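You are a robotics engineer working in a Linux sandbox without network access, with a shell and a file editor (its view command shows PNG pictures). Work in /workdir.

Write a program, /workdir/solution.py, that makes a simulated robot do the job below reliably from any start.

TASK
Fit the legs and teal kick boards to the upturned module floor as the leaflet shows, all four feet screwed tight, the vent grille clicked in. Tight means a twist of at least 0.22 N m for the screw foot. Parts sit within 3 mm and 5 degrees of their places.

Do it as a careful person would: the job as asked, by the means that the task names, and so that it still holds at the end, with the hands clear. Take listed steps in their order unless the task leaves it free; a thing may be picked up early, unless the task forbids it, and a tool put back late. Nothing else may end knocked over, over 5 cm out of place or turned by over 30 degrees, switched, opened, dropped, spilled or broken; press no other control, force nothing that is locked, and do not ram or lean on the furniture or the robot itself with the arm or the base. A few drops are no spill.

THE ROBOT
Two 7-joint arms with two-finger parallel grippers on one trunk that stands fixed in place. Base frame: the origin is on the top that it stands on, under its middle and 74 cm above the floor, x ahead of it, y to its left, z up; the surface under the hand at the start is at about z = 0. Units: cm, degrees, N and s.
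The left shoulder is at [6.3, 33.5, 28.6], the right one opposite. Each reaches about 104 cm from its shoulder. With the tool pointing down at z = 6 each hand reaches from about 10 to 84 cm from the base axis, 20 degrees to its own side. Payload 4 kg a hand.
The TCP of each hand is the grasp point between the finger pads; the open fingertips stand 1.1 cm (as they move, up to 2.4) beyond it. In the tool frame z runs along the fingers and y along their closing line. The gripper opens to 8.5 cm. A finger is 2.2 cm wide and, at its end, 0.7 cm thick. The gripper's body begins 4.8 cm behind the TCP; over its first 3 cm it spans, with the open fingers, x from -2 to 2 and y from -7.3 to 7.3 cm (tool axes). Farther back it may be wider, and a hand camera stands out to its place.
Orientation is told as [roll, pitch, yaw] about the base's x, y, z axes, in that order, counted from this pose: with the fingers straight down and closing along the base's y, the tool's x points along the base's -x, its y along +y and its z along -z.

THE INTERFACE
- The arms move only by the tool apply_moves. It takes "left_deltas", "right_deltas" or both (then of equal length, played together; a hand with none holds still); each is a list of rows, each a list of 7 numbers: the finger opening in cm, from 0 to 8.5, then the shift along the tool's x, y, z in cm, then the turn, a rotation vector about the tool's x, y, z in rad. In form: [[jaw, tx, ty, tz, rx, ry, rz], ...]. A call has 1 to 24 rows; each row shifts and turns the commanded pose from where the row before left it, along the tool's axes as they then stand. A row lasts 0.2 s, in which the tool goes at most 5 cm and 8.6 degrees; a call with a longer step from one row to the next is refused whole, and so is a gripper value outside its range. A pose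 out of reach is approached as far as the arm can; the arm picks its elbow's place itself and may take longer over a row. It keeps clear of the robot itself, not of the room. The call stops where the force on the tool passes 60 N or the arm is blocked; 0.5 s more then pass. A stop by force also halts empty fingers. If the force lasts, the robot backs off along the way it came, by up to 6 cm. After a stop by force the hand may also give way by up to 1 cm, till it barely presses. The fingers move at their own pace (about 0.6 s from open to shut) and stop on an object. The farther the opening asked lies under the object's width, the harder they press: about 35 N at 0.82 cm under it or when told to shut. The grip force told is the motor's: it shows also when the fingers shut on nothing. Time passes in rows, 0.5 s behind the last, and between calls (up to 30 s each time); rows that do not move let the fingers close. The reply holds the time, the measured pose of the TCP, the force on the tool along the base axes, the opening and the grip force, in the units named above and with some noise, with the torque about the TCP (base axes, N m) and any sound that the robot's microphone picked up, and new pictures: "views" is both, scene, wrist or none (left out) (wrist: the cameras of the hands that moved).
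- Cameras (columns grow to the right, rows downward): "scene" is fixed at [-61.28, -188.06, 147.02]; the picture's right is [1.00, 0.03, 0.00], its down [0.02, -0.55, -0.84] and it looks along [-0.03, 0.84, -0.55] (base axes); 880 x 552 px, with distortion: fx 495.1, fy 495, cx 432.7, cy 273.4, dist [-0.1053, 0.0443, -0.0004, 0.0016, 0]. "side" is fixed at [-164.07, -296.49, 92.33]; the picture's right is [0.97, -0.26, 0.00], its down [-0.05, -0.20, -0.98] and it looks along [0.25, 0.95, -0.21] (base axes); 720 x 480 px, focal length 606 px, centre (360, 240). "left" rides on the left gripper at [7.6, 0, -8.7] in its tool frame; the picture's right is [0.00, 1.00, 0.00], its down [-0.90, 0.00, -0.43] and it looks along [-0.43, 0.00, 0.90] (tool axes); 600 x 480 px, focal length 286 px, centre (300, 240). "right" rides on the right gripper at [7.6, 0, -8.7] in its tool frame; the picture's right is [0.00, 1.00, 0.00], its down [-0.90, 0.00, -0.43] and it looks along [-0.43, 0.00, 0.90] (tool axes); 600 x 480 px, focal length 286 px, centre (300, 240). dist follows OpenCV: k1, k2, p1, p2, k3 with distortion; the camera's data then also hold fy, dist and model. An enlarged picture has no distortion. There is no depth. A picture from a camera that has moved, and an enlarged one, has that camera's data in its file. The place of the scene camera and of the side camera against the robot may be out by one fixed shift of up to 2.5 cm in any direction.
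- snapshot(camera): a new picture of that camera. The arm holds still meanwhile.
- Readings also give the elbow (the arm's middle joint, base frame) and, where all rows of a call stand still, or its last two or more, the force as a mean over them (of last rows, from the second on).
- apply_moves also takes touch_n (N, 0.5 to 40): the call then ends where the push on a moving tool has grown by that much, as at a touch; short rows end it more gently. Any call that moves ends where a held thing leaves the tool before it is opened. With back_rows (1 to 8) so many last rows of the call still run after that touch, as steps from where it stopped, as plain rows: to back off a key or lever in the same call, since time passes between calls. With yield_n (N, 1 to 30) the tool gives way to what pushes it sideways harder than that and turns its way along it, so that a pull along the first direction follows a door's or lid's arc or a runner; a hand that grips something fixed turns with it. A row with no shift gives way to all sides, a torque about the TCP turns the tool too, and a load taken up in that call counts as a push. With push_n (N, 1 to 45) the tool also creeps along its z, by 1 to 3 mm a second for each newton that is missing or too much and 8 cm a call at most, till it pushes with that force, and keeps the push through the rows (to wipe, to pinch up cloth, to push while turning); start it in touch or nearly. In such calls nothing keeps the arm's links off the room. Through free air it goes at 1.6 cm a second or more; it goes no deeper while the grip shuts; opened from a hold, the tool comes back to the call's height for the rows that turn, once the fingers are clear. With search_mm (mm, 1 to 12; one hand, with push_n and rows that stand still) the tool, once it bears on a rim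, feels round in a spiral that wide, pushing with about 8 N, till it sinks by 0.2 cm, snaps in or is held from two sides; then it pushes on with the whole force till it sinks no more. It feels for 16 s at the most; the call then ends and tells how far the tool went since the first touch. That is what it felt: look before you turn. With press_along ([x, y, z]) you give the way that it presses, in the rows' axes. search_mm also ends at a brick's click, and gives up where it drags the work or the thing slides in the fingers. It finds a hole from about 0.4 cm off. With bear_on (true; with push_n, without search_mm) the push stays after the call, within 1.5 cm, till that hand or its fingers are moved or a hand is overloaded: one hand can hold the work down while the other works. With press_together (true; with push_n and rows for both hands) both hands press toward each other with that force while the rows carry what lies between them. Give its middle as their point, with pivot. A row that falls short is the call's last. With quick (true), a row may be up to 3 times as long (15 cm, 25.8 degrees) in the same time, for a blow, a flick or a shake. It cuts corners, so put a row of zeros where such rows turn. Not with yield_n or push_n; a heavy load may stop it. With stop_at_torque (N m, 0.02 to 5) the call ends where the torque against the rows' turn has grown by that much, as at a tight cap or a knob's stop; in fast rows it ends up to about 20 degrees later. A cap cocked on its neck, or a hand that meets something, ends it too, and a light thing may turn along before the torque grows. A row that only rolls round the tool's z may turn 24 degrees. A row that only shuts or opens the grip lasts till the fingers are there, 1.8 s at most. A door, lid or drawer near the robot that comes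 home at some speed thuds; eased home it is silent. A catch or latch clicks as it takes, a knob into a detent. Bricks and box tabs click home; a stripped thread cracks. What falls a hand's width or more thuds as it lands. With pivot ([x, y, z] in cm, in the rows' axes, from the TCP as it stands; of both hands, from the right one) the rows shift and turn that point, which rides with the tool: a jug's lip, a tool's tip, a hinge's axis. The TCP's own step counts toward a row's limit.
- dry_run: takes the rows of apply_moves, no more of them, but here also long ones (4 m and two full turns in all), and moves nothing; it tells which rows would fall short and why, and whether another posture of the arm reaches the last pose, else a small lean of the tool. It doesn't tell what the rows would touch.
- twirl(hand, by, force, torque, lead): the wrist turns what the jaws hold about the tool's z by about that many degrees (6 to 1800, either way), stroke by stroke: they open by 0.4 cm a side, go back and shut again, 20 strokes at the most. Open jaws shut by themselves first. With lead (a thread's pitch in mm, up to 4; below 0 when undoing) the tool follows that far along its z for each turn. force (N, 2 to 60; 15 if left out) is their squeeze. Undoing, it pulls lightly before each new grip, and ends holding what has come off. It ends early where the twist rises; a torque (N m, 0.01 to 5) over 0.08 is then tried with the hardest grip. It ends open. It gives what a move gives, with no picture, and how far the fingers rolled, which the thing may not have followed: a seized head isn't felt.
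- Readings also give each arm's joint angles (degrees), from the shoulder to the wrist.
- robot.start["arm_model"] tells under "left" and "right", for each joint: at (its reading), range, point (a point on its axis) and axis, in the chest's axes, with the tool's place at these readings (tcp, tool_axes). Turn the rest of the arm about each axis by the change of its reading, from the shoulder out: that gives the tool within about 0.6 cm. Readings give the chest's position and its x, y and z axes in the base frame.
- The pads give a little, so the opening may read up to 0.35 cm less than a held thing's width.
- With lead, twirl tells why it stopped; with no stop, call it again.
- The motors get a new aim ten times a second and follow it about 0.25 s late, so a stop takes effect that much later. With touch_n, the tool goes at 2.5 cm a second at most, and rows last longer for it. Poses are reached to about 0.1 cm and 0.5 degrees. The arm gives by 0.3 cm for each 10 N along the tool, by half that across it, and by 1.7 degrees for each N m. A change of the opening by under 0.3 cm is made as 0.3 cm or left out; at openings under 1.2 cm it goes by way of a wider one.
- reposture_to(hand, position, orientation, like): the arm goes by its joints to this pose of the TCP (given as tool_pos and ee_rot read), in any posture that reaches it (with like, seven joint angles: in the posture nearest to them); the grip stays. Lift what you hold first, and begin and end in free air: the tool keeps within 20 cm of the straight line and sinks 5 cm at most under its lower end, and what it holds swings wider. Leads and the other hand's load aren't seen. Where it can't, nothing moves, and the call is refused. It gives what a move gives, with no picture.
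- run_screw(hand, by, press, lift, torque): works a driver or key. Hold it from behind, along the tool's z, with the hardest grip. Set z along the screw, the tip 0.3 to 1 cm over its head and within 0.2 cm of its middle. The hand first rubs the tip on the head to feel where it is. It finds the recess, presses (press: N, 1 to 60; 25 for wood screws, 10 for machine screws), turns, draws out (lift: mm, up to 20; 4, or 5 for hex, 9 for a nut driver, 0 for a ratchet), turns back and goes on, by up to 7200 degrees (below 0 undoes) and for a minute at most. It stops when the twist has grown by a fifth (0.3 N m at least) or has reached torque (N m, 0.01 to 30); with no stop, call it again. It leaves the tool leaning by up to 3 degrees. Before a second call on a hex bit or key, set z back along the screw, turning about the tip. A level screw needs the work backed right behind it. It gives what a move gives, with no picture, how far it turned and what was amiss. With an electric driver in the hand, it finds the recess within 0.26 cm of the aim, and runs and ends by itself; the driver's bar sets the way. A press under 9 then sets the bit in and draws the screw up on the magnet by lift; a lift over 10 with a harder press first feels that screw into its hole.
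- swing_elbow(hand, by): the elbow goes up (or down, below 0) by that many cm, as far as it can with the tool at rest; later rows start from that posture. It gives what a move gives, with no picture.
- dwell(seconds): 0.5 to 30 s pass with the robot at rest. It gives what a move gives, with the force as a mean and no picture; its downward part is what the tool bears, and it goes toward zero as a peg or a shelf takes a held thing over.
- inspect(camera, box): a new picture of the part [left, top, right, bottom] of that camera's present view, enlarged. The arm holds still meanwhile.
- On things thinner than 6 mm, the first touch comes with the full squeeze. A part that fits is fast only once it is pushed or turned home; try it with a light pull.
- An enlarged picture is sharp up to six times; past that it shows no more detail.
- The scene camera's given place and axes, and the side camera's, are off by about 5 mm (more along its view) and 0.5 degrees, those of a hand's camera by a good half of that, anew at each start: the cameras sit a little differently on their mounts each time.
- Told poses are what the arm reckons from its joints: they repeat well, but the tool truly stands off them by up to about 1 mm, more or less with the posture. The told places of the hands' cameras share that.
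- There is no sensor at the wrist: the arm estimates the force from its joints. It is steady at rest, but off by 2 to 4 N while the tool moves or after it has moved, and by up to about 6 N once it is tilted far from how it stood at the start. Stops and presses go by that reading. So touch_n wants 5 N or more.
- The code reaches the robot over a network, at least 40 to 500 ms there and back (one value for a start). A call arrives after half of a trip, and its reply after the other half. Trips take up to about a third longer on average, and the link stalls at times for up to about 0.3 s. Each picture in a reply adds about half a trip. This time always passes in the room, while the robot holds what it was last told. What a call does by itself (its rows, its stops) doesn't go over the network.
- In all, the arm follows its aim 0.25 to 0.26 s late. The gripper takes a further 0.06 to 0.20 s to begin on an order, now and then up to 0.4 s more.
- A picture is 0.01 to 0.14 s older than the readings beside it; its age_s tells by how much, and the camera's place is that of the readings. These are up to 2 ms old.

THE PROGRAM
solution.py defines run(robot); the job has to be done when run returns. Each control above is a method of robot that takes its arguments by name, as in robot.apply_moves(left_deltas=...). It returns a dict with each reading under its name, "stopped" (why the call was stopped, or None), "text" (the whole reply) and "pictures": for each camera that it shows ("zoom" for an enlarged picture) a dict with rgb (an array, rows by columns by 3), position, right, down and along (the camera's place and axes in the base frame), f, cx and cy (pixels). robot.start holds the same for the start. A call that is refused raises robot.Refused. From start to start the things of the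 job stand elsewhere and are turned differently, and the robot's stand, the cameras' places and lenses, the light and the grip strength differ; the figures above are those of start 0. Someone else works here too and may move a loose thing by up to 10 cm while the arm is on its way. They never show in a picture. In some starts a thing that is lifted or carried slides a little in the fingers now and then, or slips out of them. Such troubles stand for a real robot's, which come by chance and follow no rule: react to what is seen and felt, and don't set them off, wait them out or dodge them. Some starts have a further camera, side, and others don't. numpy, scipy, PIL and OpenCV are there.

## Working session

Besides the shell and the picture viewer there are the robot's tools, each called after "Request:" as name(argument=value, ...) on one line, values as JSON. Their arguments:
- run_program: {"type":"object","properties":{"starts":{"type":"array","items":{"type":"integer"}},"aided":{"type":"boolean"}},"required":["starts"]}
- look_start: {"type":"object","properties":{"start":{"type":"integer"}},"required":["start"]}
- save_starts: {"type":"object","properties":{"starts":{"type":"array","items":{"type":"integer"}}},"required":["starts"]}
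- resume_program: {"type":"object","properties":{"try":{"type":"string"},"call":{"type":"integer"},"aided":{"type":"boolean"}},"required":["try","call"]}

Start 0 reads:
time: 0.0
left_tool_pos: [54.34, -1.17, 28.1]
left_ee_rot: [0.0, 0.0, 0.0]
left_force: [0.0, 0.0, 0.0]
left_moment: [0.0, 0.0, 0.0]
left_grip_width: 8.51
left_grip_force: 0.1
left_joint angles: [30.0, 42.1, -12.7, 50.4, 8.5, 88.2, 140.2]
left_elbow: [30.61, 19.41, 59.89]
right_tool_pos: [41.22, -48.31, 29.53]
right_ee_rot: [0.0, 0.0, 0.0]
right_force: [0.0, 0.0, 0.0]
right_moment: [0.0, 0.0, 0.0]
right_grip_width: 8.51
right_grip_force: 0.1
right_joint angles: [9.0, 12.9, 40.9, 96.8, -8.8, 73.5, -146.4]
right_elbow: [15.8, -32.2, 69.49]
chest position: [0.02, 0.01, 28.59]
chest axes: [[1.0, -0.0004, 0.0], [0.0004, 1.0, 0.0], [0.0, 0.0, 1.0]]
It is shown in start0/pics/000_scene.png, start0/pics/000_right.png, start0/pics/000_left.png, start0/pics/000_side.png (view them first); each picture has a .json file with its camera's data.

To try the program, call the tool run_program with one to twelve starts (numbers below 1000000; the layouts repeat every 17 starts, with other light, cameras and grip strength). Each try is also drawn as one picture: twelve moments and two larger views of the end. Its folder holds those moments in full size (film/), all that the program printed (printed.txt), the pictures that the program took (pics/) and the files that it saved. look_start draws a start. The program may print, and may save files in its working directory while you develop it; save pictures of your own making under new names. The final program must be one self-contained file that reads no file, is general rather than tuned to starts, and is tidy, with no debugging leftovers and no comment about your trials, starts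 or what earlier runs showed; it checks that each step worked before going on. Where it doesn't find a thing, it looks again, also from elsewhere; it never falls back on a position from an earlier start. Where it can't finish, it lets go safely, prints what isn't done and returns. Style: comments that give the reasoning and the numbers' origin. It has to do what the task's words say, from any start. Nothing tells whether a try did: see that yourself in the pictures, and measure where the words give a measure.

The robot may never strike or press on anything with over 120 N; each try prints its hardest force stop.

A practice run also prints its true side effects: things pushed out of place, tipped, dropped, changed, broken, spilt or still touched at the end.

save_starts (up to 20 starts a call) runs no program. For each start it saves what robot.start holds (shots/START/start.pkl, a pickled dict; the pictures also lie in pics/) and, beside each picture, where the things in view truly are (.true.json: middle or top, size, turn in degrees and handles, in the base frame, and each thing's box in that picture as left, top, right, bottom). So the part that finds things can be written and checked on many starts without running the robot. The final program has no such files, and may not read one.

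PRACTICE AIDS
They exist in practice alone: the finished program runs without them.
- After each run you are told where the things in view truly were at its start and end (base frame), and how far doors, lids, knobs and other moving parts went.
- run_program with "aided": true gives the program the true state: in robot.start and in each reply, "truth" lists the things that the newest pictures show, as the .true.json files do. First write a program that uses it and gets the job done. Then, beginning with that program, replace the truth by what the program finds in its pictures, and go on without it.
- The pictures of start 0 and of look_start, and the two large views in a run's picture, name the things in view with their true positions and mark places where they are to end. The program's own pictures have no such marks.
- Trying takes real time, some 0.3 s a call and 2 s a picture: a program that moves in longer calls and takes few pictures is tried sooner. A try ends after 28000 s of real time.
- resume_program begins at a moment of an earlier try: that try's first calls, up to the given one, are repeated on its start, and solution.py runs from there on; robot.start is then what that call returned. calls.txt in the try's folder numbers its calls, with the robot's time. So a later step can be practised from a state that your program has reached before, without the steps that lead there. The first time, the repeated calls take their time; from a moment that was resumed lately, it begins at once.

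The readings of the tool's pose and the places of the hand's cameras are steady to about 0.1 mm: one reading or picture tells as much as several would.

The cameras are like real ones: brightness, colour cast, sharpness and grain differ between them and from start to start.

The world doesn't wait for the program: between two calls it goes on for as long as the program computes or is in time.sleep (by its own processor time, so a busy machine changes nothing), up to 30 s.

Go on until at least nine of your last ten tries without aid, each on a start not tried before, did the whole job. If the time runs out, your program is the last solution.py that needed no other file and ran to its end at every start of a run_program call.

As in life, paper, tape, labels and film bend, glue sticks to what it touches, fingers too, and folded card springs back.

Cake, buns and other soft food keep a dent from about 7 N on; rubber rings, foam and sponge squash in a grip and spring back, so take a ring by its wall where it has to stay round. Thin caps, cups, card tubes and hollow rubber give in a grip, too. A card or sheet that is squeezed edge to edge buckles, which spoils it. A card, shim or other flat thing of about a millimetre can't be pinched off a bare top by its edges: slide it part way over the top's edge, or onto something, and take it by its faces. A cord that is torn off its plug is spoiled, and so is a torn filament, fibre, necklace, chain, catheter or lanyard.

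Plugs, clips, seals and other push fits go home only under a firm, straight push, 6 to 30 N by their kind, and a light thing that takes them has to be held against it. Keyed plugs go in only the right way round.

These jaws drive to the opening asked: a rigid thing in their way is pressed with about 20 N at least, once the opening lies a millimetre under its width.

```bash
cd /workdir; ls -laR . | head -50; cat start0/pics/*.json; nproc; free -g; python3 -c "import cv2, scipy, numpy; print(cv2.__version__, scipy.__version__, numpy.__version__)"; python3 --version
```

```text
.:
total 16
drwxr-xr-x  4 agent agent 4096 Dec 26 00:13 .
drwxr-xr-x 22 root  root  4096 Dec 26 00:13 ..
drwxr-xr-x  2 agent agent 4096 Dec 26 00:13 pics
drwxr-xr-x  3 agent agent 4096 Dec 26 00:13 start0

./pics:
total 8
drwxr-xr-x 2 agent agent 4096 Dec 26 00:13 .
drwxr-xr-x 4 agent agent 4096 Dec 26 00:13 ..

./start0:
total 12
drwxr-xr-x 3 agent agent 4096 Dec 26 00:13 .
drwxr-xr-x 4 agent agent 4096 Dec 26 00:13 ..
drwxr-xr-x 2 agent agent 4096 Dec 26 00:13 pics

./start0/pics:
total 2136
drwxr-xr-x 2 agent agent   4096 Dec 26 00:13 .
drwxr-xr-x 3 agent agent   4096 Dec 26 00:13 ..
-rw-r--r-- 1 agent agent    192 Jan  1  1970 000_left.json
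-rw-r--r-- 1 agent agent 448076 Jan  1  1970 000_left.png
-rw-r--r-- 1 agent agent    194 Jan  1  1970 000_right.json
-rw-r--r-- 1 agent agent 429204 Jan  1  1970 000_right.png
-rw-r--r-- 1 agent agent    277 Jan  1  1970 000_scene.json
-rw-r--r-- 1 agent agent 697191 Jan  1  1970 000_scene.png
-rw-r--r-- 1 agent agent    199 Jan  1  1970 000_side.json
-rw-r--r-- 1 agent agent 578387 Jan  1  1970 000_side.png
{"position": [46.7, -1.19, 36.72], "right": [-0.0011, 1.0, -0.0011], "down": [0.9025, 0.0014, 0.4306], "along": [0.4306, -0.0005, -0.9025], "f": 285.8, "cx": 300.0, "cy": 240.0, "age_s": 0.14}{"position": [33.58, -48.43, 38.19], "right": [0.0002, 1.0, -0.0017], "down": [0.9026, 0.0006, 0.4305], "along": [0.4305, -0.0017, -0.9026], "f": 285.8, "cx": 300.0, "cy": 240.0, "age_s": 0.108}{"position": [-61.28, -188.06, 147.02], "right": [0.9995, 0.0307, 0.0], "down": [0.0168, -0.5482, -0.8361], "along": [-0.0257, 0.8358, -0.5485], "f": 495.1, "cx": 432.7, "cy": 273.4, "fy": 495.0, "dist": [-0.1053, 0.0443, -0.0004, 0.0016, 0], "model": "radial", "age_s": 0.122}{"position": [-164.07, -296.49, 92.33], "right": [0.9669, -0.2552, 0.0], "down": [-0.0534, -0.2023, -0.9779], "along": [0.2496, 0.9455, -0.2093], "f": 606.5, "cx": 360.0, "cy": 240.0, "age_s": 0.116}2
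               total        used        free      shared  buff/cache   available
Mem:               3           0           3           0           0           3
Swap:              0           0           0
4.12.0 1.16.1 2.3.5
Python 3.13.15
```

View /workdir/start0/pics/000_scene.png

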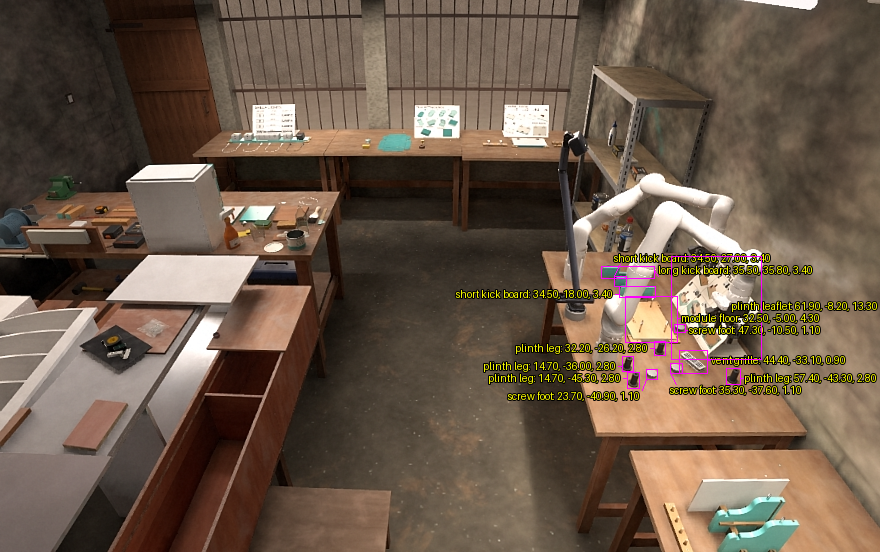

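View /workdir/start0/pics/000_right.png

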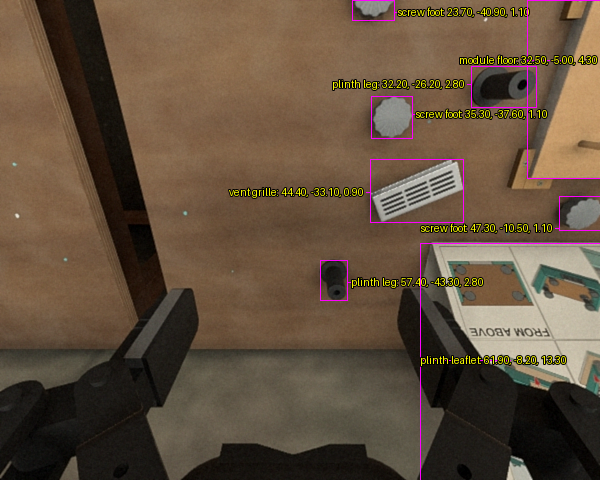

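View /workdir/start0/pics/000_left.png

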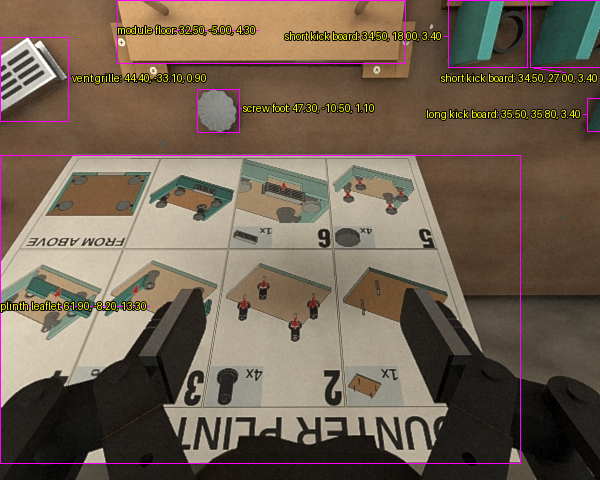

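View /workdir/start0/pics/000_side.png

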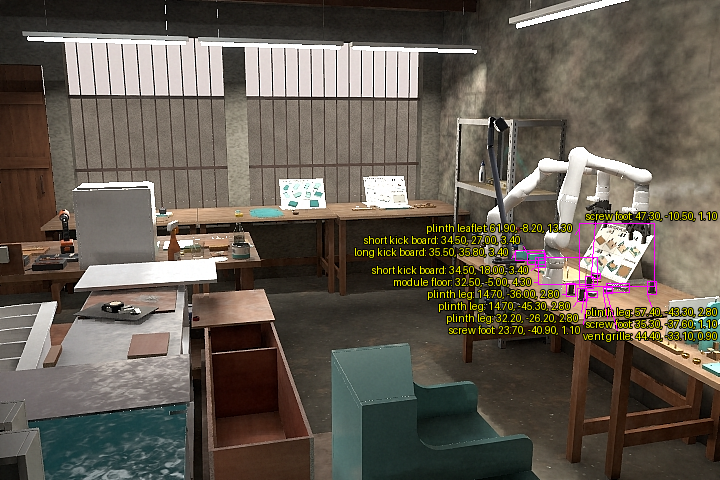

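Request:
save_starts(starts=[0,1,2,3,4,5,6,7,8,9,10,11,12,13,14,15,16])

```text
shots/0: start.pkl, pics/000_scene.true.json, pics/000_right.true.json, pics/000_left.true.json, pics/000_side.true.json
shots/1: start.pkl, pics/000_scene.true.json, pics/000_right.true.json, pics/000_left.true.json, pics/000_side.true.json
shots/2: start.pkl, pics/000_scene.true.json, pics/000_right.true.json, pics/000_left.true.json, pics/000_side.true.json
shots/3: start.pkl, pics/000_scene.true.json, pics/000_right.true.json, pics/000_left.true.json, pics/000_side.true.json
shots/4: start.pkl, pics/000_scene.true.json, pics/000_right.true.json, pics/000_left.true.json, pics/000_side.true.json
shots/5: start.pkl, pics/000_scene.true.json, pics/000_right.true.json, pics/000_left.true.json, pics/000_side.true.json
shots/6: start.pkl, pics/000_scene.true.json, pics/000_right.true.json, pics/000_left.true.json, pics/000_side.true.json
shots/7: start.pkl, pics/000_scene.true.json, pics/000_right.true.json, pics/000_left.true.json, pics/000_side.true.json
shots/8: start.pkl, pics/000_scene.true.json, pics/000_right.true.json, pics/000_left.true.json, pics/000_side.true.json
shots/9: start.pkl, pics/000_scene.true.json, pics/000_right.true.json, pics/000_left.true.json, pics/000_side.true.json
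shots/10: start.pkl, pics/000_scene.true.json, pics/000_right.true.json, pics/000_left.true.json, pics/000_side.true.json
shots/11: start.pkl, pics/000_scene.true.json, pics/000_right.true.json, pics/000_left.true.json, pics/000_side.true.json
shots/12: start.pkl, pics/000_scene.true.json, pics/000_right.true.json, pics/000_left.true.json, pics/000_side.true.json
shots/13: start.pkl, pics/000_scene.true.json, pics/000_right.true.json, pics/000_left.true.json, pics/000_side.true.json
shots/14: start.pkl, pics/000_scene.true.json, pics/000_right.true.json, pics/000_left.true.json, pics/000_side.true.json
shots/15: start.pkl, pics/000_scene.true.json, pics/000_right.true.json, pics/000_left.true.json, pics/000_side.true.json
shots/16: start.pkl, pics/000_scene.true.json, pics/000_right.true.json, pics/000_left.true.json, pics/000_side.true.json
```

```bash
cd /workdir; cat shots/0/pics/000_scene.true.json; echo; ls shots/0/pics; python3 -c "
import pickle
d=pickle.load(open('shots/0/start.pkl','rb'))
for k,v in d.items():
    if k=='pictures':
        for c,p in v.items():
            print(c,{a:(b if a!='rgb' else b.shape) for a,b in p.items()})
    else: print(k,repr(v))
"
```

```text
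{"time_s": 0.0, "things": [{"name": "plinth leg", "centre": [14.7, -36.0, 2.8], "size": [4.2, 4.2, 5.6], "yaw": 165.0, "tilt": 0, "foot_top_z": [0.0, 5.6], "box": [622, 356, 633, 371]}, {"name": "plinth leg", "centre": [14.7, -45.3, 2.8], "size": [4.2, 4.2, 5.6], "yaw": -38.0, "tilt": 0, "foot_top_z": [0.0, 5.6], "box": [627, 372, 639, 388]}, {"name": "plinth leg", "centre": [57.4, -43.3, 2.8], "size": [4.2, 4.2, 5.6], "yaw": -99.0, "tilt": 0, "foot_top_z": [0.0, 5.6], "box": [726, 368, 740, 384]}, {"name": "plinth leg", "centre": [32.2, -26.2, 2.8], "size": [4.2, 4.2, 5.6], "yaw": -107.0, "tilt": 0, "foot_top_z": [0.0, 5.6], "box": [654, 341, 665, 355]}, {"name": "short kick board", "centre": [34.5, 18.0, 3.4], "size": [17.0, 6.2, 5.8], "yaw": 0.0, "tilt": 0, "foot_top_z": [0.5, 6.3], "box": [619, 286, 655, 297]}, {"name": "short kick board", "centre": [34.5, 27.0, 3.4], "size": [17.0, 6.2, 5.8], "yaw": 0.0, "tilt": 0, "foot_top_z": [0.5, 6.3], "box": [614, 276, 626, 286]}, {"name": "long kick board", "centre": [35.5, 35.8, 3.4], "size": [28.0, 5.8, 5.8], "yaw": 0.0, "tilt": 0, "foot_top_z": [0.5, 6.3], "box": [601, 266, 654, 278]}, {"name": "screw foot", "centre": [35.3, -37.6, 1.1], "size": [4.3, 4.3, 2.1], "yaw": 139.0, "tilt": 0, "foot_top_z": [0.0, 2.1], "box": [670, 363, 682, 373]}, {"name": "screw foot", "centre": [23.7, -40.9, 1.1], "size": [4.3, 4.3, 2.1], "yaw": -39.0, "tilt": 0, "foot_top_z": [0.0, 2.1], "box": [646, 369, 657, 379]}, {"name": "screw foot", "centre": [47.3, -10.5, 1.1], "size": [4.3, 4.3, 2.1], "yaw": -102.0, "tilt": 0, "foot_top_z": [0.0, 2.1], "box": [674, 324, 685, 332]}, {"name": "vent grille", "centre": [44.4, -33.1, 0.9], "size": [11.0, 1.8, 3.9], "yaw": 115.0, "tilt": 90, "foot_top_z": [0.0, 1.8], "box": [679, 350, 707, 373]}, {"name":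 "plinth leaflet", "centre": [61.9, -8.2, 13.3], "size": [42.0, 19.3, 26.5], "yaw": -90.0, "tilt": 0, "foot_top_z": [0.0, 26.5], "box": [671, 256, 761, 359]}, {"name": "module floor", "centre": [32.5, -5.0, 4.3], "size": [28.0, 20.0, 8.5], "yaw": -90.0, "tilt": 0, "foot_top_z": [0.0, 8.5], "box": [625, 296, 677, 342]}]}
000_left.json
000_left.png
000_left.true.json
000_right.json
000_right.png
000_right.true.json
000_scene.json
000_scene.png
000_scene.true.json
000_side.json
000_side.png
000_side.true.json
stopped None
text 'time: 0.0\nleft_tool_pos: [54.34, -1.17, 28.1]\nleft_ee_rot: [0.0, 0.0, 0.0]\nleft_force: [0.0, 0.0, 0.0]\nleft_moment: [0.0, 0.0, 0.0]\nleft_grip_width: 8.51\nleft_grip_force: 0.1\nleft_joint angles: [30.0, 42.1, -12.7, 50.4, 8.5, 88.2, 140.2]\nleft_elbow: [30.61, 19.41, 59.89]\nright_tool_pos: [41.22, -48.31, 29.53]\nright_ee_rot: [0.0, 0.0, 0.0]\nright_force: [0.0, 0.0, 0.0]\nright_moment: [0.0, 0.0, 0.0]\nright_grip_width: 8.51\nright_grip_force: 0.1\nright_joint angles: [9.0, 12.9, 40.9, 96.8, -8.8, 73.5, -146.4]\nright_elbow: [15.8, -32.2, 69.49]\nchest position: [0.02, 0.01, 28.59]\nchest axes: [[1.0, -0.0004, 0.0], [0.0004, 1.0, 0.0], [0.0, 0.0, 1.0]]'
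time 0.0
left_tool_pos [54.34, -1.17, 28.1]
left_ee_rot [0.0, 0.0, 0.0]
left_force [0.0, 0.0, 0.0]
left_moment [0.0, 0.0, 0.0]
left_grip_width 8.51
left_grip_force 0.1
left_joint angles [30.0, 42.1, -12.7, 50.4, 8.5, 88.2, 140.2]
left_elbow [30.61, 19.41, 59.89]
right_tool_pos [41.22, -48.31, 29.53]
right_ee_rot [0.0, 0.0, 0.0]
right_force [0.0, 0.0, 0.0]
right_moment [0.0, 0.0, 0.0]
right_grip_width 8.51
right_grip_force 0.1
right_joint angles [9.0, 12.9, 40.9, 96.8, -8.8, 73.5, -146.4]
right_elbow [15.8, -32.2, 69.49]
chest position [0.02, 0.01, 28.59]
chest axes [[1.0, -0.0004, 0.0], [0.0004, 1.0, 0.0], [0.0, 0.0, 1.0]]
scene {'position': array([ -61.28, -188.06,  147.02]), 'right': array([0.9995, 0.0307, 0.    ]), 'down': array([ 0.0168, -0.5482, -0.8361]), 'along': array([-0.0257,  0.8358, -0.5485]), 'f': 495.1, 'cx': 432.7, 'cy': 273.4, 'fy': 495.0, 'dist': array([-0.1053,  0.0443, -0.0004,  0.0016,  0.    ]), 'model': 'radial', 'age_s': 0.122, 'rgb': (552, 880, 3)}
right {'position': array([ 33.58, -48.43,  38.19]), 'right': array([ 2.0e-04,  1.0e+00, -1.7e-03]), 'down': array([9.026e-01, 6.000e-04, 4.305e-01]), 'along': array([ 0.4305, -0.0017, -0.9026]), 'f': 285.8, 'cx': 300.0, 'cy': 240.0, 'age_s': 0.108, 'rgb': (480, 600, 3)}
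left {'position': array([46.7 , -1.19, 36.72]), 'right': array([-0.0011,  1.    , -0.0011]), 'down': array([0.9025, 0.0014, 0.4306]), 'along': array([ 4.306e-01, -5.000e-04, -9.025e-01]), 'f': 285.8, 'cx': 300.0, 'cy': 240.0, 'age_s': 0.14, 'rgb': (480, 600, 3)}
side {'position': array([-164.07, -296.49,   92.33]), 'right': array([ 0.9669, -0.2552,  0.    ]), 'down': array([-0.0534, -0.2023, -0.9779]), 'along': array([ 0.2496,  0.9455, -0.2093]), 'f': 606.5, 'cx': 360.0, 'cy': 240.0, 'age_s': 0.116, 'rgb': (480, 720, 3)}
arm_model {'left': {'at': [29.98, 42.06, -12.68, 50.43, 8.49, 88.24, 140.21], 'range': [[-175.0, 175.0], [-126.0, 126.0], [-175.0, 175.0], [2.0, 145.0], [-175.0, 175.0], [-117.0, 117.0], [-175.0, 175.0]], 'point': [[6.0, 33.0, -12.83], [6.27, 33.47, 0.0], [18.79, 26.98, 15.62], [30.6, 19.45, 31.34], [46.22, 5.64, 30.79], [54.35, -1.14, 30.46], [54.35, -1.14, 13.72]], 'axis': [[0.0, 0.0, -1.0], [0.4997, 0.8662, 0.0], [0.5802, -0.3347, 0.7425], [0.6287, 0.7636, -0.1471], [0.7687, -0.6389, -0.0308], [0.6392, 0.769, 0.0005], [0.0003, 0.0004, -1.0]], 'slides': [False, False, False, False, False, False, False], 'tcp': [54.35, -1.14, -0.49], 'tool_axes': [[-1.0, -0.001, -0.0003], [-0.001, 1.0, 0.0004], [0.0003, 0.0004, -1.0]]}, 'right': {'at': [9.03, 12.91, 40.9, 96.85, -8.76, 73.5, -146.36], 'range': [[-175.0, 175.0], [-126.0, 126.0], [-175.0, 175.0], [2.0, 145.0], [-175.0, 175.0], [-117.0, 117.0], [-175.0, 175.0]], 'point': [[6.0, -33.0, -12.83], [6.08, -33.53, 0.0], [10.83, -33.42, 20.51], [15.8, -32.14, 40.92], [32.76, -42.68, 34.91], [41.22, -48.3, 31.9], [41.23, -48.29, 15.16]], 'axis': [[0.0, 0.0, 1.0], [-0.1569, 0.9876, 0.0], [-0.2207, -0.0351, -0.9747], [0.5117, 0.8466, -0.1463], [-0.7981, 0.5314, 0.2839], [0.5541, 0.8324, -0.0004], [0.0001, 0.0003, 1.0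]], 'slides': [False, False, False, False, False, False, False], 'tcp': [41.23, -48.29, 0.95], 'tool_axes': [[-1.0, 0.0002, 0.0001], [0.0002, 1.0, -0.0003], [-0.0001, -0.0003, -1.0]]}}
```

```bash
cd /workdir; python3 -c "
import pickle,json
for s in range(17):
    d=pickle.load(open(f'shots/{s}/start.pkl','rb'))
    print('---',s,d['left_tool_pos'],d['right_tool_pos'],d['left_ee_rot'],d['right_ee_rot'],d['chest position'], d['pictures']['scene']['position'])
    seen={}
    for c in ['scene','side','left','right']:
        t=json.load(open(f'shots/{s}/pics/000_{c}.true.json'))
        for o in (t if isinstance(t,list) else t['things']):
            o=dict(o); o.pop('box',None)
            seen[json.dumps(o)]=1
    for k in sorted(seen): print(k)
" | head -120
```

```text
--- 0 [54.34, -1.17, 28.1] [41.22, -48.31, 29.53] [0.0, 0.0, 0.0] [0.0, 0.0, 0.0] [0.02, 0.01, 28.59] [ -61.28 -188.06  147.02]
{"name": "long kick board", "centre": [35.5, 35.8, 3.4], "size": [28.0, 5.8, 5.8], "yaw": 0.0, "tilt": 0, "foot_top_z": [0.5, 6.3]}
{"name": "module floor", "centre": [32.5, -5.0, 4.3], "size": [28.0, 20.0, 8.5], "yaw": -90.0, "tilt": 0, "foot_top_z": [0.0, 8.5]}
{"name": "plinth leaflet", "centre": [61.9, -8.2, 13.3], "size": [42.0, 19.3, 26.5], "yaw": -90.0, "tilt": 0, "foot_top_z": [0.0, 26.5]}
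{"name": "plinth leg", "centre": [14.7, -36.0, 2.8], "size": [4.2, 4.2, 5.6], "yaw": 165.0, "tilt": 0, "foot_top_z": [0.0, 5.6]}
{"name": "plinth leg", "centre": [14.7, -45.3, 2.8], "size": [4.2, 4.2, 5.6], "yaw": -38.0, "tilt": 0, "foot_top_z": [0.0, 5.6]}
{"name": "plinth leg", "centre": [32.2, -26.2, 2.8], "size": [4.2, 4.2, 5.6], "yaw": -107.0, "tilt": 0, "foot_top_z": [0.0, 5.6]}
{"name": "plinth leg", "centre": [57.4, -43.3, 2.8], "size": [4.2, 4.2, 5.6], "yaw": -99.0, "tilt": 0, "foot_top_z": [0.0, 5.6]}
{"name": "screw foot", "centre": [23.7, -40.9, 1.1], "size": [4.3, 4.3, 2.1], "yaw": -39.0, "tilt": 0, "foot_top_z": [0.0, 2.1]}
{"name": "screw foot", "centre": [35.3, -37.6, 1.1], "size": [4.3, 4.3, 2.1], "yaw": 139.0, "tilt": 0, "foot_top_z": [0.0, 2.1]}
{"name": "screw foot", "centre": [47.3, -10.5, 1.1], "size": [4.3, 4.3, 2.1], "yaw": -102.0, "tilt": 0, "foot_top_z": [0.0, 2.1]}
{"name": "short kick board", "centre": [34.5, 18.0, 3.4], "size": [17.0, 6.2, 5.8], "yaw": 0.0, "tilt": 0, "foot_top_z": [0.5, 6.3]}
{"name": "short kick board", "centre": [34.5, 27.0, 3.4], "size": [17.0, 6.2, 5.8], "yaw": 0.0, "tilt": 0, "foot_top_z": [0.5, 6.3]}
{"name": "vent grille", "centre": [44.4, -33.1, 0.9], "size": [11.0, 1.8, 3.9], "yaw": 115.0, "tilt": 90, "foot_top_z": [0.0, 1.8]}
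--- 1 [56.13, 39.42, 26.44] [45.17, -8.49, 34.05] [0.1, 0.0, -0.1] [0.0, 0.0, 0.0] [0.0, -0.01, 28.59] [ 44.6  -61.52 140.24]
{"name": "long kick board", "centre": [35.9, 63.8, 2.9], "size": [28.0, 5.8, 5.8], "yaw": -167.0, "tilt": 0, "foot_top_z": [0.0, 5.8]}
{"name": "module floor", "centre": [32.5, 15.0, 4.3], "size": [28.0, 20.0, 8.5], "yaw": -90.0, "tilt": 0, "foot_top_z": [0.0, 8.5]}
{"name": "plinth leaflet", "centre": [62.4, 9.3, 13.3], "size": [42.0, 19.3, 26.5], "yaw": -90.0, "tilt": 0, "foot_top_z": [0.0, 26.5]}
{"name": "plinth leg", "centre": [25.5, -6.4, 2.8], "size": [4.2, 4.2, 5.6], "yaw": 67.0, "tilt": 0, "foot_top_z": [0.0, 5.6]}
{"name": "plinth leg", "centre": [29.5, -18.8, 2.8], "size": [4.2, 4.2, 5.6], "yaw": -166.0, "tilt": 0, "foot_top_z": [0.0, 5.6]}
{"name": "plinth leg", "centre": [32.0, -27.2, 2.8], "size": [4.2, 4.2, 5.6], "yaw": 24.0, "tilt": 0, "foot_top_z": [0.0, 5.6]}
{"name": "plinth leg", "centre": [40.7, -3.8, 2.8], "size": [4.2, 4.2, 5.6], "yaw": 172.0, "tilt": 0, "foot_top_z": [0.0, 5.6]}
{"name": "screw foot", "centre": [10.6, -19.5, 1.1], "size": [4.3, 4.3, 2.1], "yaw": 35.0, "tilt": 0, "foot_top_z": [0.0, 2.1]}
{"name": "screw foot", "centre": [13.4, -6.3, 1.1], "size": [4.3, 4.3, 2.1], "yaw": 60.0, "tilt": 0, "foot_top_z": [0.0, 2.1]}
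{"name": "screw foot", "centre": [23.6, -34.9, 1.1], "size": [4.3, 4.3, 2.1], "yaw": -135.0, "tilt": 0, "foot_top_z": [0.0, 2.1]}
{"name": "screw foot", "centre": [47.2, -21.2, 1.1], "size": [4.3, 4.3, 2.1], "yaw": 2.0, "tilt": 0, "foot_top_z": [0.0, 2.1]}
{"name": "short kick board", "centre": [34.5, 38.0, 3.4], "size": [17.0, 6.2, 5.8], "yaw": 0.0, "tilt": 0, "foot_top_z": [0.5, 6.3]}
{"name": "short kick board", "centre": [34.5, 47.0, 3.4], "size": [17.0, 6.2, 5.8], "yaw": 0.0, "tilt": 0, "foot_top_z": [0.5, 6.3]}
{"name": "vent grille", "centre": [40.4, -18.1, 2.0], "size": [11.0, 1.8, 3.9], "yaw": -82.0, "tilt": 0, "foot_top_z": [0.0, 3.9]}
--- 2 [42.51, 33.92, 31.27] [45.61, -5.88, 28.21] [0.0, -0.1, 0.0] [0.0, 0.0, -0.1] [0.01, 0.01, 28.57] [ -63.28 -217.77  113.65]
{"name": "long kick board", "centre": [35.5, 65.8, 3.4], "size": [28.0, 5.8, 5.8], "yaw": 0.0, "tilt": 0, "foot_top_z": [0.5, 6.3]}
{"name": "module floor", "centre": [32.5, 25.0, 4.3], "size": [28.0, 20.0, 8.5], "yaw": -90.0, "tilt": 0, "foot_top_z": [0.0, 8.5]}
{"name": "plinth leaflet", "centre": [62.4, 21.0, 13.3], "size": [42.0, 19.3, 26.5], "yaw": -90.0, "tilt": 0, "foot_top_z": [0.0, 26.5]}
{"name": "plinth leg", "centre": [26.8, 2.4, 2.8], "size": [4.2, 4.2, 5.6], "yaw": 179.0, "tilt": 0, "foot_top_z": [0.0, 5.6]}
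{"name": "plinth leg", "centre": [29.5, -15.1, 2.8], "size": [4.2, 4.2, 5.6], "yaw": 139.0, "tilt": 0, "foot_top_z": [0.0, 5.6]}
{"name": "plinth leg", "centre": [41.7, 1.7, 2.8], "size": [4.2, 4.2, 5.6], "yaw": -142.0, "tilt": 0, "foot_top_z": [0.0, 5.6]}
{"name": "plinth leg", "centre": [53.1, -17.7, 2.8], "size": [4.2, 4.2, 5.6], "yaw": 1.0, "tilt": 0, "foot_top_z": [0.0, 5.6]}
{"name": "screw foot", "centre": [10.4, -8.8, 1.1], "size": [4.3, 4.3, 2.1], "yaw": -176.0, "tilt": 0, "foot_top_z": [0.0, 2.1]}
{"name": "screw foot", "centre": [11.5, 13.4, 1.1], "size": [4.3, 4.3, 2.1], "yaw": 171.0, "tilt": 0, "foot_top_z": [0.0, 2.1]}
{"name": "screw foot", "centre": [47.7, 23.7, 1.1], "size": [4.3, 4.3, 2.1], "yaw": 133.0, "tilt": 0, "foot_top_z": [0.0, 2.1]}
{"name": "screw foot", "centre": [49.0, 2.0, 1.1], "size": [4.3, 4.3, 2.1], "yaw": -78.0, "tilt": 0, "foot_top_z": [0.0, 2.1]}
{"name": "short kick board", "centre": [34.5, 48.0, 3.4], "size": [17.0, 6.2, 5.8], "yaw": 0.0, "tilt": 0, "foot_top_z": [0.5, 6.3]}
{"name": "short kick board", "centre": [34.5, 57.0, 3.4], "size": [17.0, 6.2, 5.8], "yaw": 0.0, "tilt": 0, "foot_top_z": [0.5, 6.3]}
{"name": "vent grille", "centre": [47.9, -9.3, 0.9], "size": [11.0, 1.8, 3.9], "yaw": 8.0, "tilt": 90, "foot_top_z": [0.0, 1.8]}
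--- 3 [45.2, 8.66, 28.83] [50.75, -42.83, 30.63] [0.0, -0.1, 0.0] [-0.1, 0.0, 0.0] [0.02, 0.0, 28.59] [-130.48  167.96  120.73]
{"name": "long kick board", "centre": [35.5, 35.8, 3.4], "size": [28.0, 5.8, 5.8], "yaw": 0.0, "tilt": 0, "foot_top_z": [0.5, 6.3]}
{"name": "module floor", "centre": [32.5, -5.0, 4.3], "size": [28.0, 20.0, 8.5], "yaw": -90.0, "tilt": 0, "foot_top_z": [0.0, 8.5]}
{"name": "plinth leaflet", "centre": [59.3, -9.3, 13.3], "size": [42.0, 19.3, 26.5], "yaw": -91.0, "tilt": 0, "foot_top_z": [0.0, 26.5]}
{"name": "plinth leg", "centre": [14.0, -24.7, 2.8], "size": [4.2, 4.2, 5.6], "yaw": 37.0, "tilt": 0, "foot_top_z": [0.0, 5.6]}
{"name": "plinth leg", "centre": [35.2, -23.8, 2.8], "size": [4.2, 4.2, 5.6], "yaw": 110.0, "tilt": 0, "foot_top_z": [0.0, 5.6]}
{"name": "plinth leg", "centre": [4.7, -19.6, 2.8], "size": [4.2, 4.2, 5.6], "yaw": 108.0, "tilt": 0, "foot_top_z": [0.0, 5.6]}
{"name": "screw foot", "centre": [33.0, -38.3, 1.1], "size": [4.3, 4.3, 2.1], "yaw": 36.0, "tilt": 0, "foot_top_z": [0.0, 2.1]}
{"name": "screw foot", "centre": [44.8, -30.9, 1.1], "size": [4.3, 4.3, 2.1], "yaw": -16.0, "tilt": 0, "foot_top_z": [0.0, 2.1]}
{"name": "screw foot", "centre": [50.1, -47.8, 1.1], "size": [4.3, 4.3, 2.1], "yaw": 84.0, "tilt": 0, "foot_top_z": [0.0, 2.1]}
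{"name": "short kick board", "centre": [34.5, 18.0, 3.4], "size": [17.0, 6.2, 5.8], "yaw": 0.0, "tilt": 0, "foot_top_z": [0.5, 6.3]}
{"name": "short kick board", "centre": [34.5, 27.0, 3.4], "size": [17.0, 6.2, 5.8], "yaw": 0.0, "tilt": 0, "foot_top_z": [0.5, 6.3]}
{"name": "vent grille", "centre": [32.9, -51.2, 0.9], "size": [11.0, 1.8, 3.9], "yaw": 25.0, "tilt": 90, "foot_top_z": [0.0, 1.8]}
--- 4 [58.22, 4.94, 24.56] [52.19, -49.82, 27.65] [0.0, 0.0, -0.1] [-0.1, 0.0, 0.0] [0.0, 0.01, 28.59] [-193.59 -289.29   77.72]
{"name": "long kick board", "centre": [42.9, 42.1, 2.9], "size": [28.0, 5.8, 5.8], "yaw": -22.0, "tilt": 0, "foot_top_z": [0.0, 5.8]}
{"name": "module floor", "centre": [32.5, -5.0, 4.3], "size": [28.0, 20.0, 8.5], "yaw": -90.0, "tilt": 0, "foot_top_z": [0.0, 8.5]}
{"name": "plinth leaflet", "centre": [62.7, -12.4, 13.3], "size": [42.0, 19.3, 26.5], "yaw": -90.0, "tilt": 0, "foot_top_z": [0.0, 26.5]}
{"name": "plinth leg", "centre": [19.3, -41.2, 2.8], "size": [4.2, 4.2, 5.6], "yaw": -47.0, "tilt": 0, "foot_top_z": [0.0, 5.6]}
{"name": "plinth leg", "centre": [21.0, -49.5, 2.8], "size": [4.2, 4.2, 5.6], "yaw": 56.0, "tilt": 0, "foot_top_z": [0.0, 5.6]}
{"name": "plinth leg", "centre": [26.5, -32.9, 2.8], "size": [4.2, 4.2, 5.6], "yaw": 109.0, "tilt": 0, "foot_top_z": [0.0, 5.6]}
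{"name": "plinth leg", "centre": [36.4, -24.2, 2.8], "size": [4.2, 4.2, 5.6], "yaw": -100.0, "tilt": 0, "foot_top_z": [0.0, 5.6]}
{"name": "screw foot", "centre": [13.6, -13.7, 1.1], "size": [4.3, 4.3, 2.1], "yaw": -78.0, "tilt": 0, "foot_top_z": [0.0, 2.1]}
{"name": "screw foot", "centre": [37.5, -35.0, 1.1], "size": [4.3, 4.3, 2.1], "yaw": 38.0, "tilt": 0, "foot_top_z": [0.0, 2.1]}
{"name": "screw foot", "centre": [44.3, -27.6, 1.1], "size": [4.3, 4.3, 2.1], "yaw": 166.0, "tilt": 0, "foot_top_z": [0.0, 2.1]}
{"name": "screw foot", "centre": [46.5, -8.1, 1.1], "size": [4.3, 4.3, 2.1], "yaw": -10.0, "tilt": 0, "foot_top_z": [0.0, 2.1]}
{"name": "short kick board", "centre": [34.5, 18.0, 3.4], "size": [17.0, 6.2, 5.8], "yaw": 0.0, "tilt": 0, "foot_top_z": [0.5, 6.3]}
{"name": "short kick board", "centre": [34.5, 27.0, 3.4], "size": [17.0, 6.2, 5.8], "yaw": 0.0, "tilt": 0, "foot_top_z": [0.5, 6.3]}
{"name": "vent grille", "centre": [33.0, -46.8, 0.9], "size": [11.0, 1.8, 3.9], "yaw": 140.0, "tilt": 90, "foot_top_z": [0.0, 1.8]}
--- 5 [37.49, -3.02, 25.67] [42.45, -46.71, 28.38] [0.0, 0.0, -0.1] [0.0, 0.0, 0.0] [0.02, -0.03, 28.58] [ -75.03 -146.65  149.62]
{"name": "long kick board", "centre": [27.9, 36.4, 2.9], "size": [28.0, 5.8, 5.8], "yaw": 177.0, "tilt": 0, "foot_top_z": [0.0, 5.8]}
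{"name": "module floor", "centre": [32.5, -5.0, 4.3], "size": [28.0, 20.0, 8.5], "yaw": -90.0, "tilt": 0, "foot_top_z": [0.0, 8.5]}
{"name": "plinth leaflet", "centre": [62.5, -9.2, 13.3], "size": [42.0, 19.3, 26.5], "yaw": -91.0, "tilt": 0, "foot_top_z": [0.0, 26.5]}
{"name": "plinth leg", "centre": [17.3, -39.5, 2.8], "size": [4.2, 4.2, 5.6], "yaw": 30.0, "tilt": 0, "foot_top_z": [0.0, 5.6]}
{"name": "plinth leg", "centre": [34.8, -50.6, 2.8], "size": [4.2, 4.2, 5.6], "yaw": 86.0, "tilt": 0, "foot_top_z": [0.0, 5.6]}
{"name": "plinth leg", "centre": [39.0, -39.1, 2.8], "size": [4.2, 4.2, 5.6], "yaw": 76.0, "tilt": 0, "foot_top_z": [0.0, 5.6]}
{"name": "plinth leg", "centre": [43.4, -30.3, 2.8], "size": [4.2, 4.2, 5.6], "yaw": -93.0, "tilt": 0, "foot_top_z": [0.0, 5.6]}
{"name": "screw foot", "centre": [12.3, -3.4, 1.1], "size": [4.3, 4.3, 2.1], "yaw": -170.0, "tilt": 0, "foot_top_z": [0.0, 2.1]}
{"name": "screw foot", "centre": [36.8, -23.0, 1.1], "size": [4.3, 4.3, 2.1], "yaw": 91.0, "tilt": 0, "foot_top_z": [0.0, 2.1]}
{"name": "screw foot", "centre": [47.2, -16.1, 1.1], "size": [4.3, 4.3, 2.1], "yaw": 47.0, "tilt": 0, "foot_top_z": [0.0, 2.1]}
{"name": "screw foot", "centre": [53.3, -49.4, 1.1], "size": [4.3, 4.3, 2.1], "yaw": 167.0, "tilt": 0, "foot_top_z": [0.0, 2.1]}
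{"name": "short kick board", "centre": [34.5, 18.0, 3.4], "size": [17.0, 6.2, 5.8], "yaw": 0.0, "tilt": 0, "foot_top_z": [0.5, 6.3]}
{"name": "short kick board", "centre": [34.5, 27.0, 3.4], "size": [17.0, 6.2, 5.8], "yaw": 0.0, "tilt": 0, "foot_top_z": [0.5, 6.3]}
{"name": "vent grille", "centre": [6.1, -20.4, 0.9], "size": [11.0, 1.8, 3.9], "yaw": 59.0, "tilt": 90, "foot_top_z": [0.0, 1.8]}
--- 6 [37.59, 2.09, 26.72] [42.04, -34.47, 26.12] [0.0, -0.1, 0.0] [0.0, -0.1, -0.1] [0.0, 0.0, 28.57] [-114.83 -142.79  141.89]
{"name": "long kick board", "centre": [34.5, 45.8, 2.9], "size": [28.0, 5.8, 5.8], "yaw": -6.0, "tilt": 0, "foot_top_z": [0.0, 5.8]}
{"name": "module floor", "centre": [32.5, -5.0, 4.3], "size": [28.0, 20.0, 8.5], "yaw": -90.0, "tilt": 0, "foot_top_z": [0.0, 8.5]}
{"name": "plinth leaflet", "centre": [60.7, 0.1, 13.3], "size": [42.0, 19.3, 26.5], "yaw": -88.0, "tilt": 0, "foot_top_z": [0.0, 26.5]}
{"name": "plinth leg", "centre": [17.2, -14.2, 2.8], "size": [4.2, 4.2, 5.6], "yaw": 44.0, "tilt": 0, "foot_top_z": [0.0, 5.6]}
{"name": "plinth leg", "centre": [30.7, -28.2, 2.8], "size": [4.2, 4.2, 5.6], "yaw": 101.0, "tilt": 0, "foot_top_z": [0.0, 5.6]}
{"name": "plinth leg", "centre": [37.6, -45.7, 2.8], "size": [4.2, 4.2, 5.6], "yaw": 59.0, "tilt": 0, "foot_top_z": [0.0, 5.6]}
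{"name": "plinth leg", "centre": [46.2, -18.7, 2.8], "size": [4.2, 4.2, 5.6], "yaw": 171.0, "tilt": 0, "foot_top_z": [0.0, 5.6]}
{"name": "screw foot", "centre": [23.3, -31.1, 1.1], "size": [4.3, 4.3, 2.1], "yaw": 81.0, "tilt": 0, "foot_top_z": [0.0, 2.1]}
{"name": "screw foot", "centre": [25.3, -43.3, 1.1], "size": [4.3, 4.3, 2.1], "yaw": 107.0, "tilt": 0, "foot_top_z": [0.0, 2.1]}
{"name": "screw foot", "centre": [43.8, -34.7, 1.1], "size": [4.3, 4.3, 2.1], "yaw": -125.0, "tilt": 0, "foot_top_z": [0.0, 2.1]}
{"name": "short kick board", "centre": [34.5, 18.0, 3.4], "size": [17.0, 6.2, 5.8], "yaw": 0.0, "tilt": 0, "foot_top_z": [0.5, 6.3]}
{"name": "short kick board", "centre": [47.3, 31.5, 2.9], "size": [17.0, 6.2, 5.8], "yaw": -23.0, "tilt": 0, "foot_top_z": [0.0, 5.8]}
{"name": "vent grille", "centre": [40.6, -25.7, 0.9], "size": [11.0, 1.8, 3.9], "yaw": 25.0, "tilt": 90, "foot_top_z": [0.0, 1.8]}
--- 7 [45.84, 42.78, 30.11] [37.58, -1.88, 27.02] [0.0, -0.1, -0.1] [0.0, 0.0, -0.1] [-0.0, 0.0, 28.59] [-150.04 -201.09  155.62]
{"name": "long kick board", "centre": [35.5, 55.8, 3.4], "size": [28.0, 5.8, 5.8], "yaw": 0.0, "tilt": 0, "foot_top_z": [0.5, 6.3]}
{"name": "module floor", "centre": [32.5, 15.0, 4.3], "size": [28.0, 20.0, 8.5], "yaw": -90.0, "tilt": 0, "foot_top_z": [0.0, 8.5]}
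{"name": "plinth leaflet", "centre": [62.4, 11.0, 13.3], "size": [42.0, 19.3, 26.5], "yaw": -90.0, "tilt": 0, "foot_top_z": [0.0, 26.5]}
{"name": "plinth leg", "centre": [17.4, -32.1, 2.8], "size": [4.2, 4.2, 5.6], "yaw": -26.0, "tilt": 0, "foot_top_z": [0.0, 5.6]}
{"name": "plinth leg", "centre": [38.1, -15.0, 2.8], "size": [4.2, 4.2, 5.6], "yaw": 13.0, "tilt": 0, "foot_top_z": [0.0, 5.6]}
{"name": "plinth leg", "centre": [53.0, -18.6, 2.8], "size": [4.2, 4.2, 5.6], "yaw": 140.0, "tilt": 0, "foot_top_z": [0.0, 5.6]}
{"name": "plinth leg", "centre": [7.2, -11.7, 2.8], "size": [4.2, 4.2, 5.6], "yaw": 103.0, "tilt": 0, "foot_top_z": [0.0, 5.6]}
{"name": "screw foot", "centre": [16.4, -6.3, 1.1], "size": [4.3, 4.3, 2.1], "yaw": -15.0, "tilt": 0, "foot_top_z": [0.0, 2.1]}
{"name": "screw foot", "centre": [18.6, 4.2, 1.1], "size": [4.3, 4.3, 2.1], "yaw": -89.0, "tilt": 0, "foot_top_z": [0.0, 2.1]}
{"name": "screw foot", "centre": [36.5, -27.5, 1.1], "size": [4.3, 4.3, 2.1], "yaw": -17.0, "tilt": 0, "foot_top_z": [0.0, 2.1]}
{"name": "short kick board", "centre": [34.5, 38.0, 3.4], "size": [17.0, 6.2, 5.8], "yaw": 0.0, "tilt": 0, "foot_top_z": [0.5, 6.3]}
{"name": "short kick board", "centre": [34.5, 47.0, 3.4], "size": [17.0, 6.2, 5.8], "yaw": 0.0, "tilt": 0, "foot_top_z": [0.5, 6.3]}
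{"name": "vent grille", "centre": [46.5, -6.7, 0.9], "size": [11.0, 1.8, 3.9], "yaw": 86.0, "tilt": 90, "foot_top_z": [0.0, 1.8]}
--- 8 [54.33, 2.37, 28.76] [51.71, -48.29, 26.28] [0.0, 0.0, -0.1] [0.0, 0.0, -0.1] [-0.01, 0.03, 28.59] [ -40.52 -175.94   90.24]
{"name": "long kick board", "centre": [41.9, 31.8, 2.9], "size": [28.0, 5.8, 5.8], "yaw": 175.0, "tilt": 0, "foot_top_z": [0.0, 5.8]}
{"name": "module floor", "centre": [32.5, -10.0, 4.3], "size": [28.0, 20.0, 8.5], "yaw": -90.0, "tilt": 0, "foot_top_z": [0.0, 8.5]}
{"name": "plinth leaflet", "centre": [60.2, -9.6, 13.3], "size": [42.0, 19.3, 26.5], "yaw": -90.0, "tilt": 0, "foot_top_z": [0.0, 26.5]}
{"name": "plinth leg", "centre": [18.3, -43.7, 2.8], "size": [4.2, 4.2, 5.6], "yaw": -69.0, "tilt": 0, "foot_top_z": [0.0, 5.6]}Traceback (most recent call last):
  File "<string>", line 12, in <module>
    for k in sorted(seen): print(k)
                           ~~~~~^^^
BrokenPipeError: [Errno 32] Broken pipe
```

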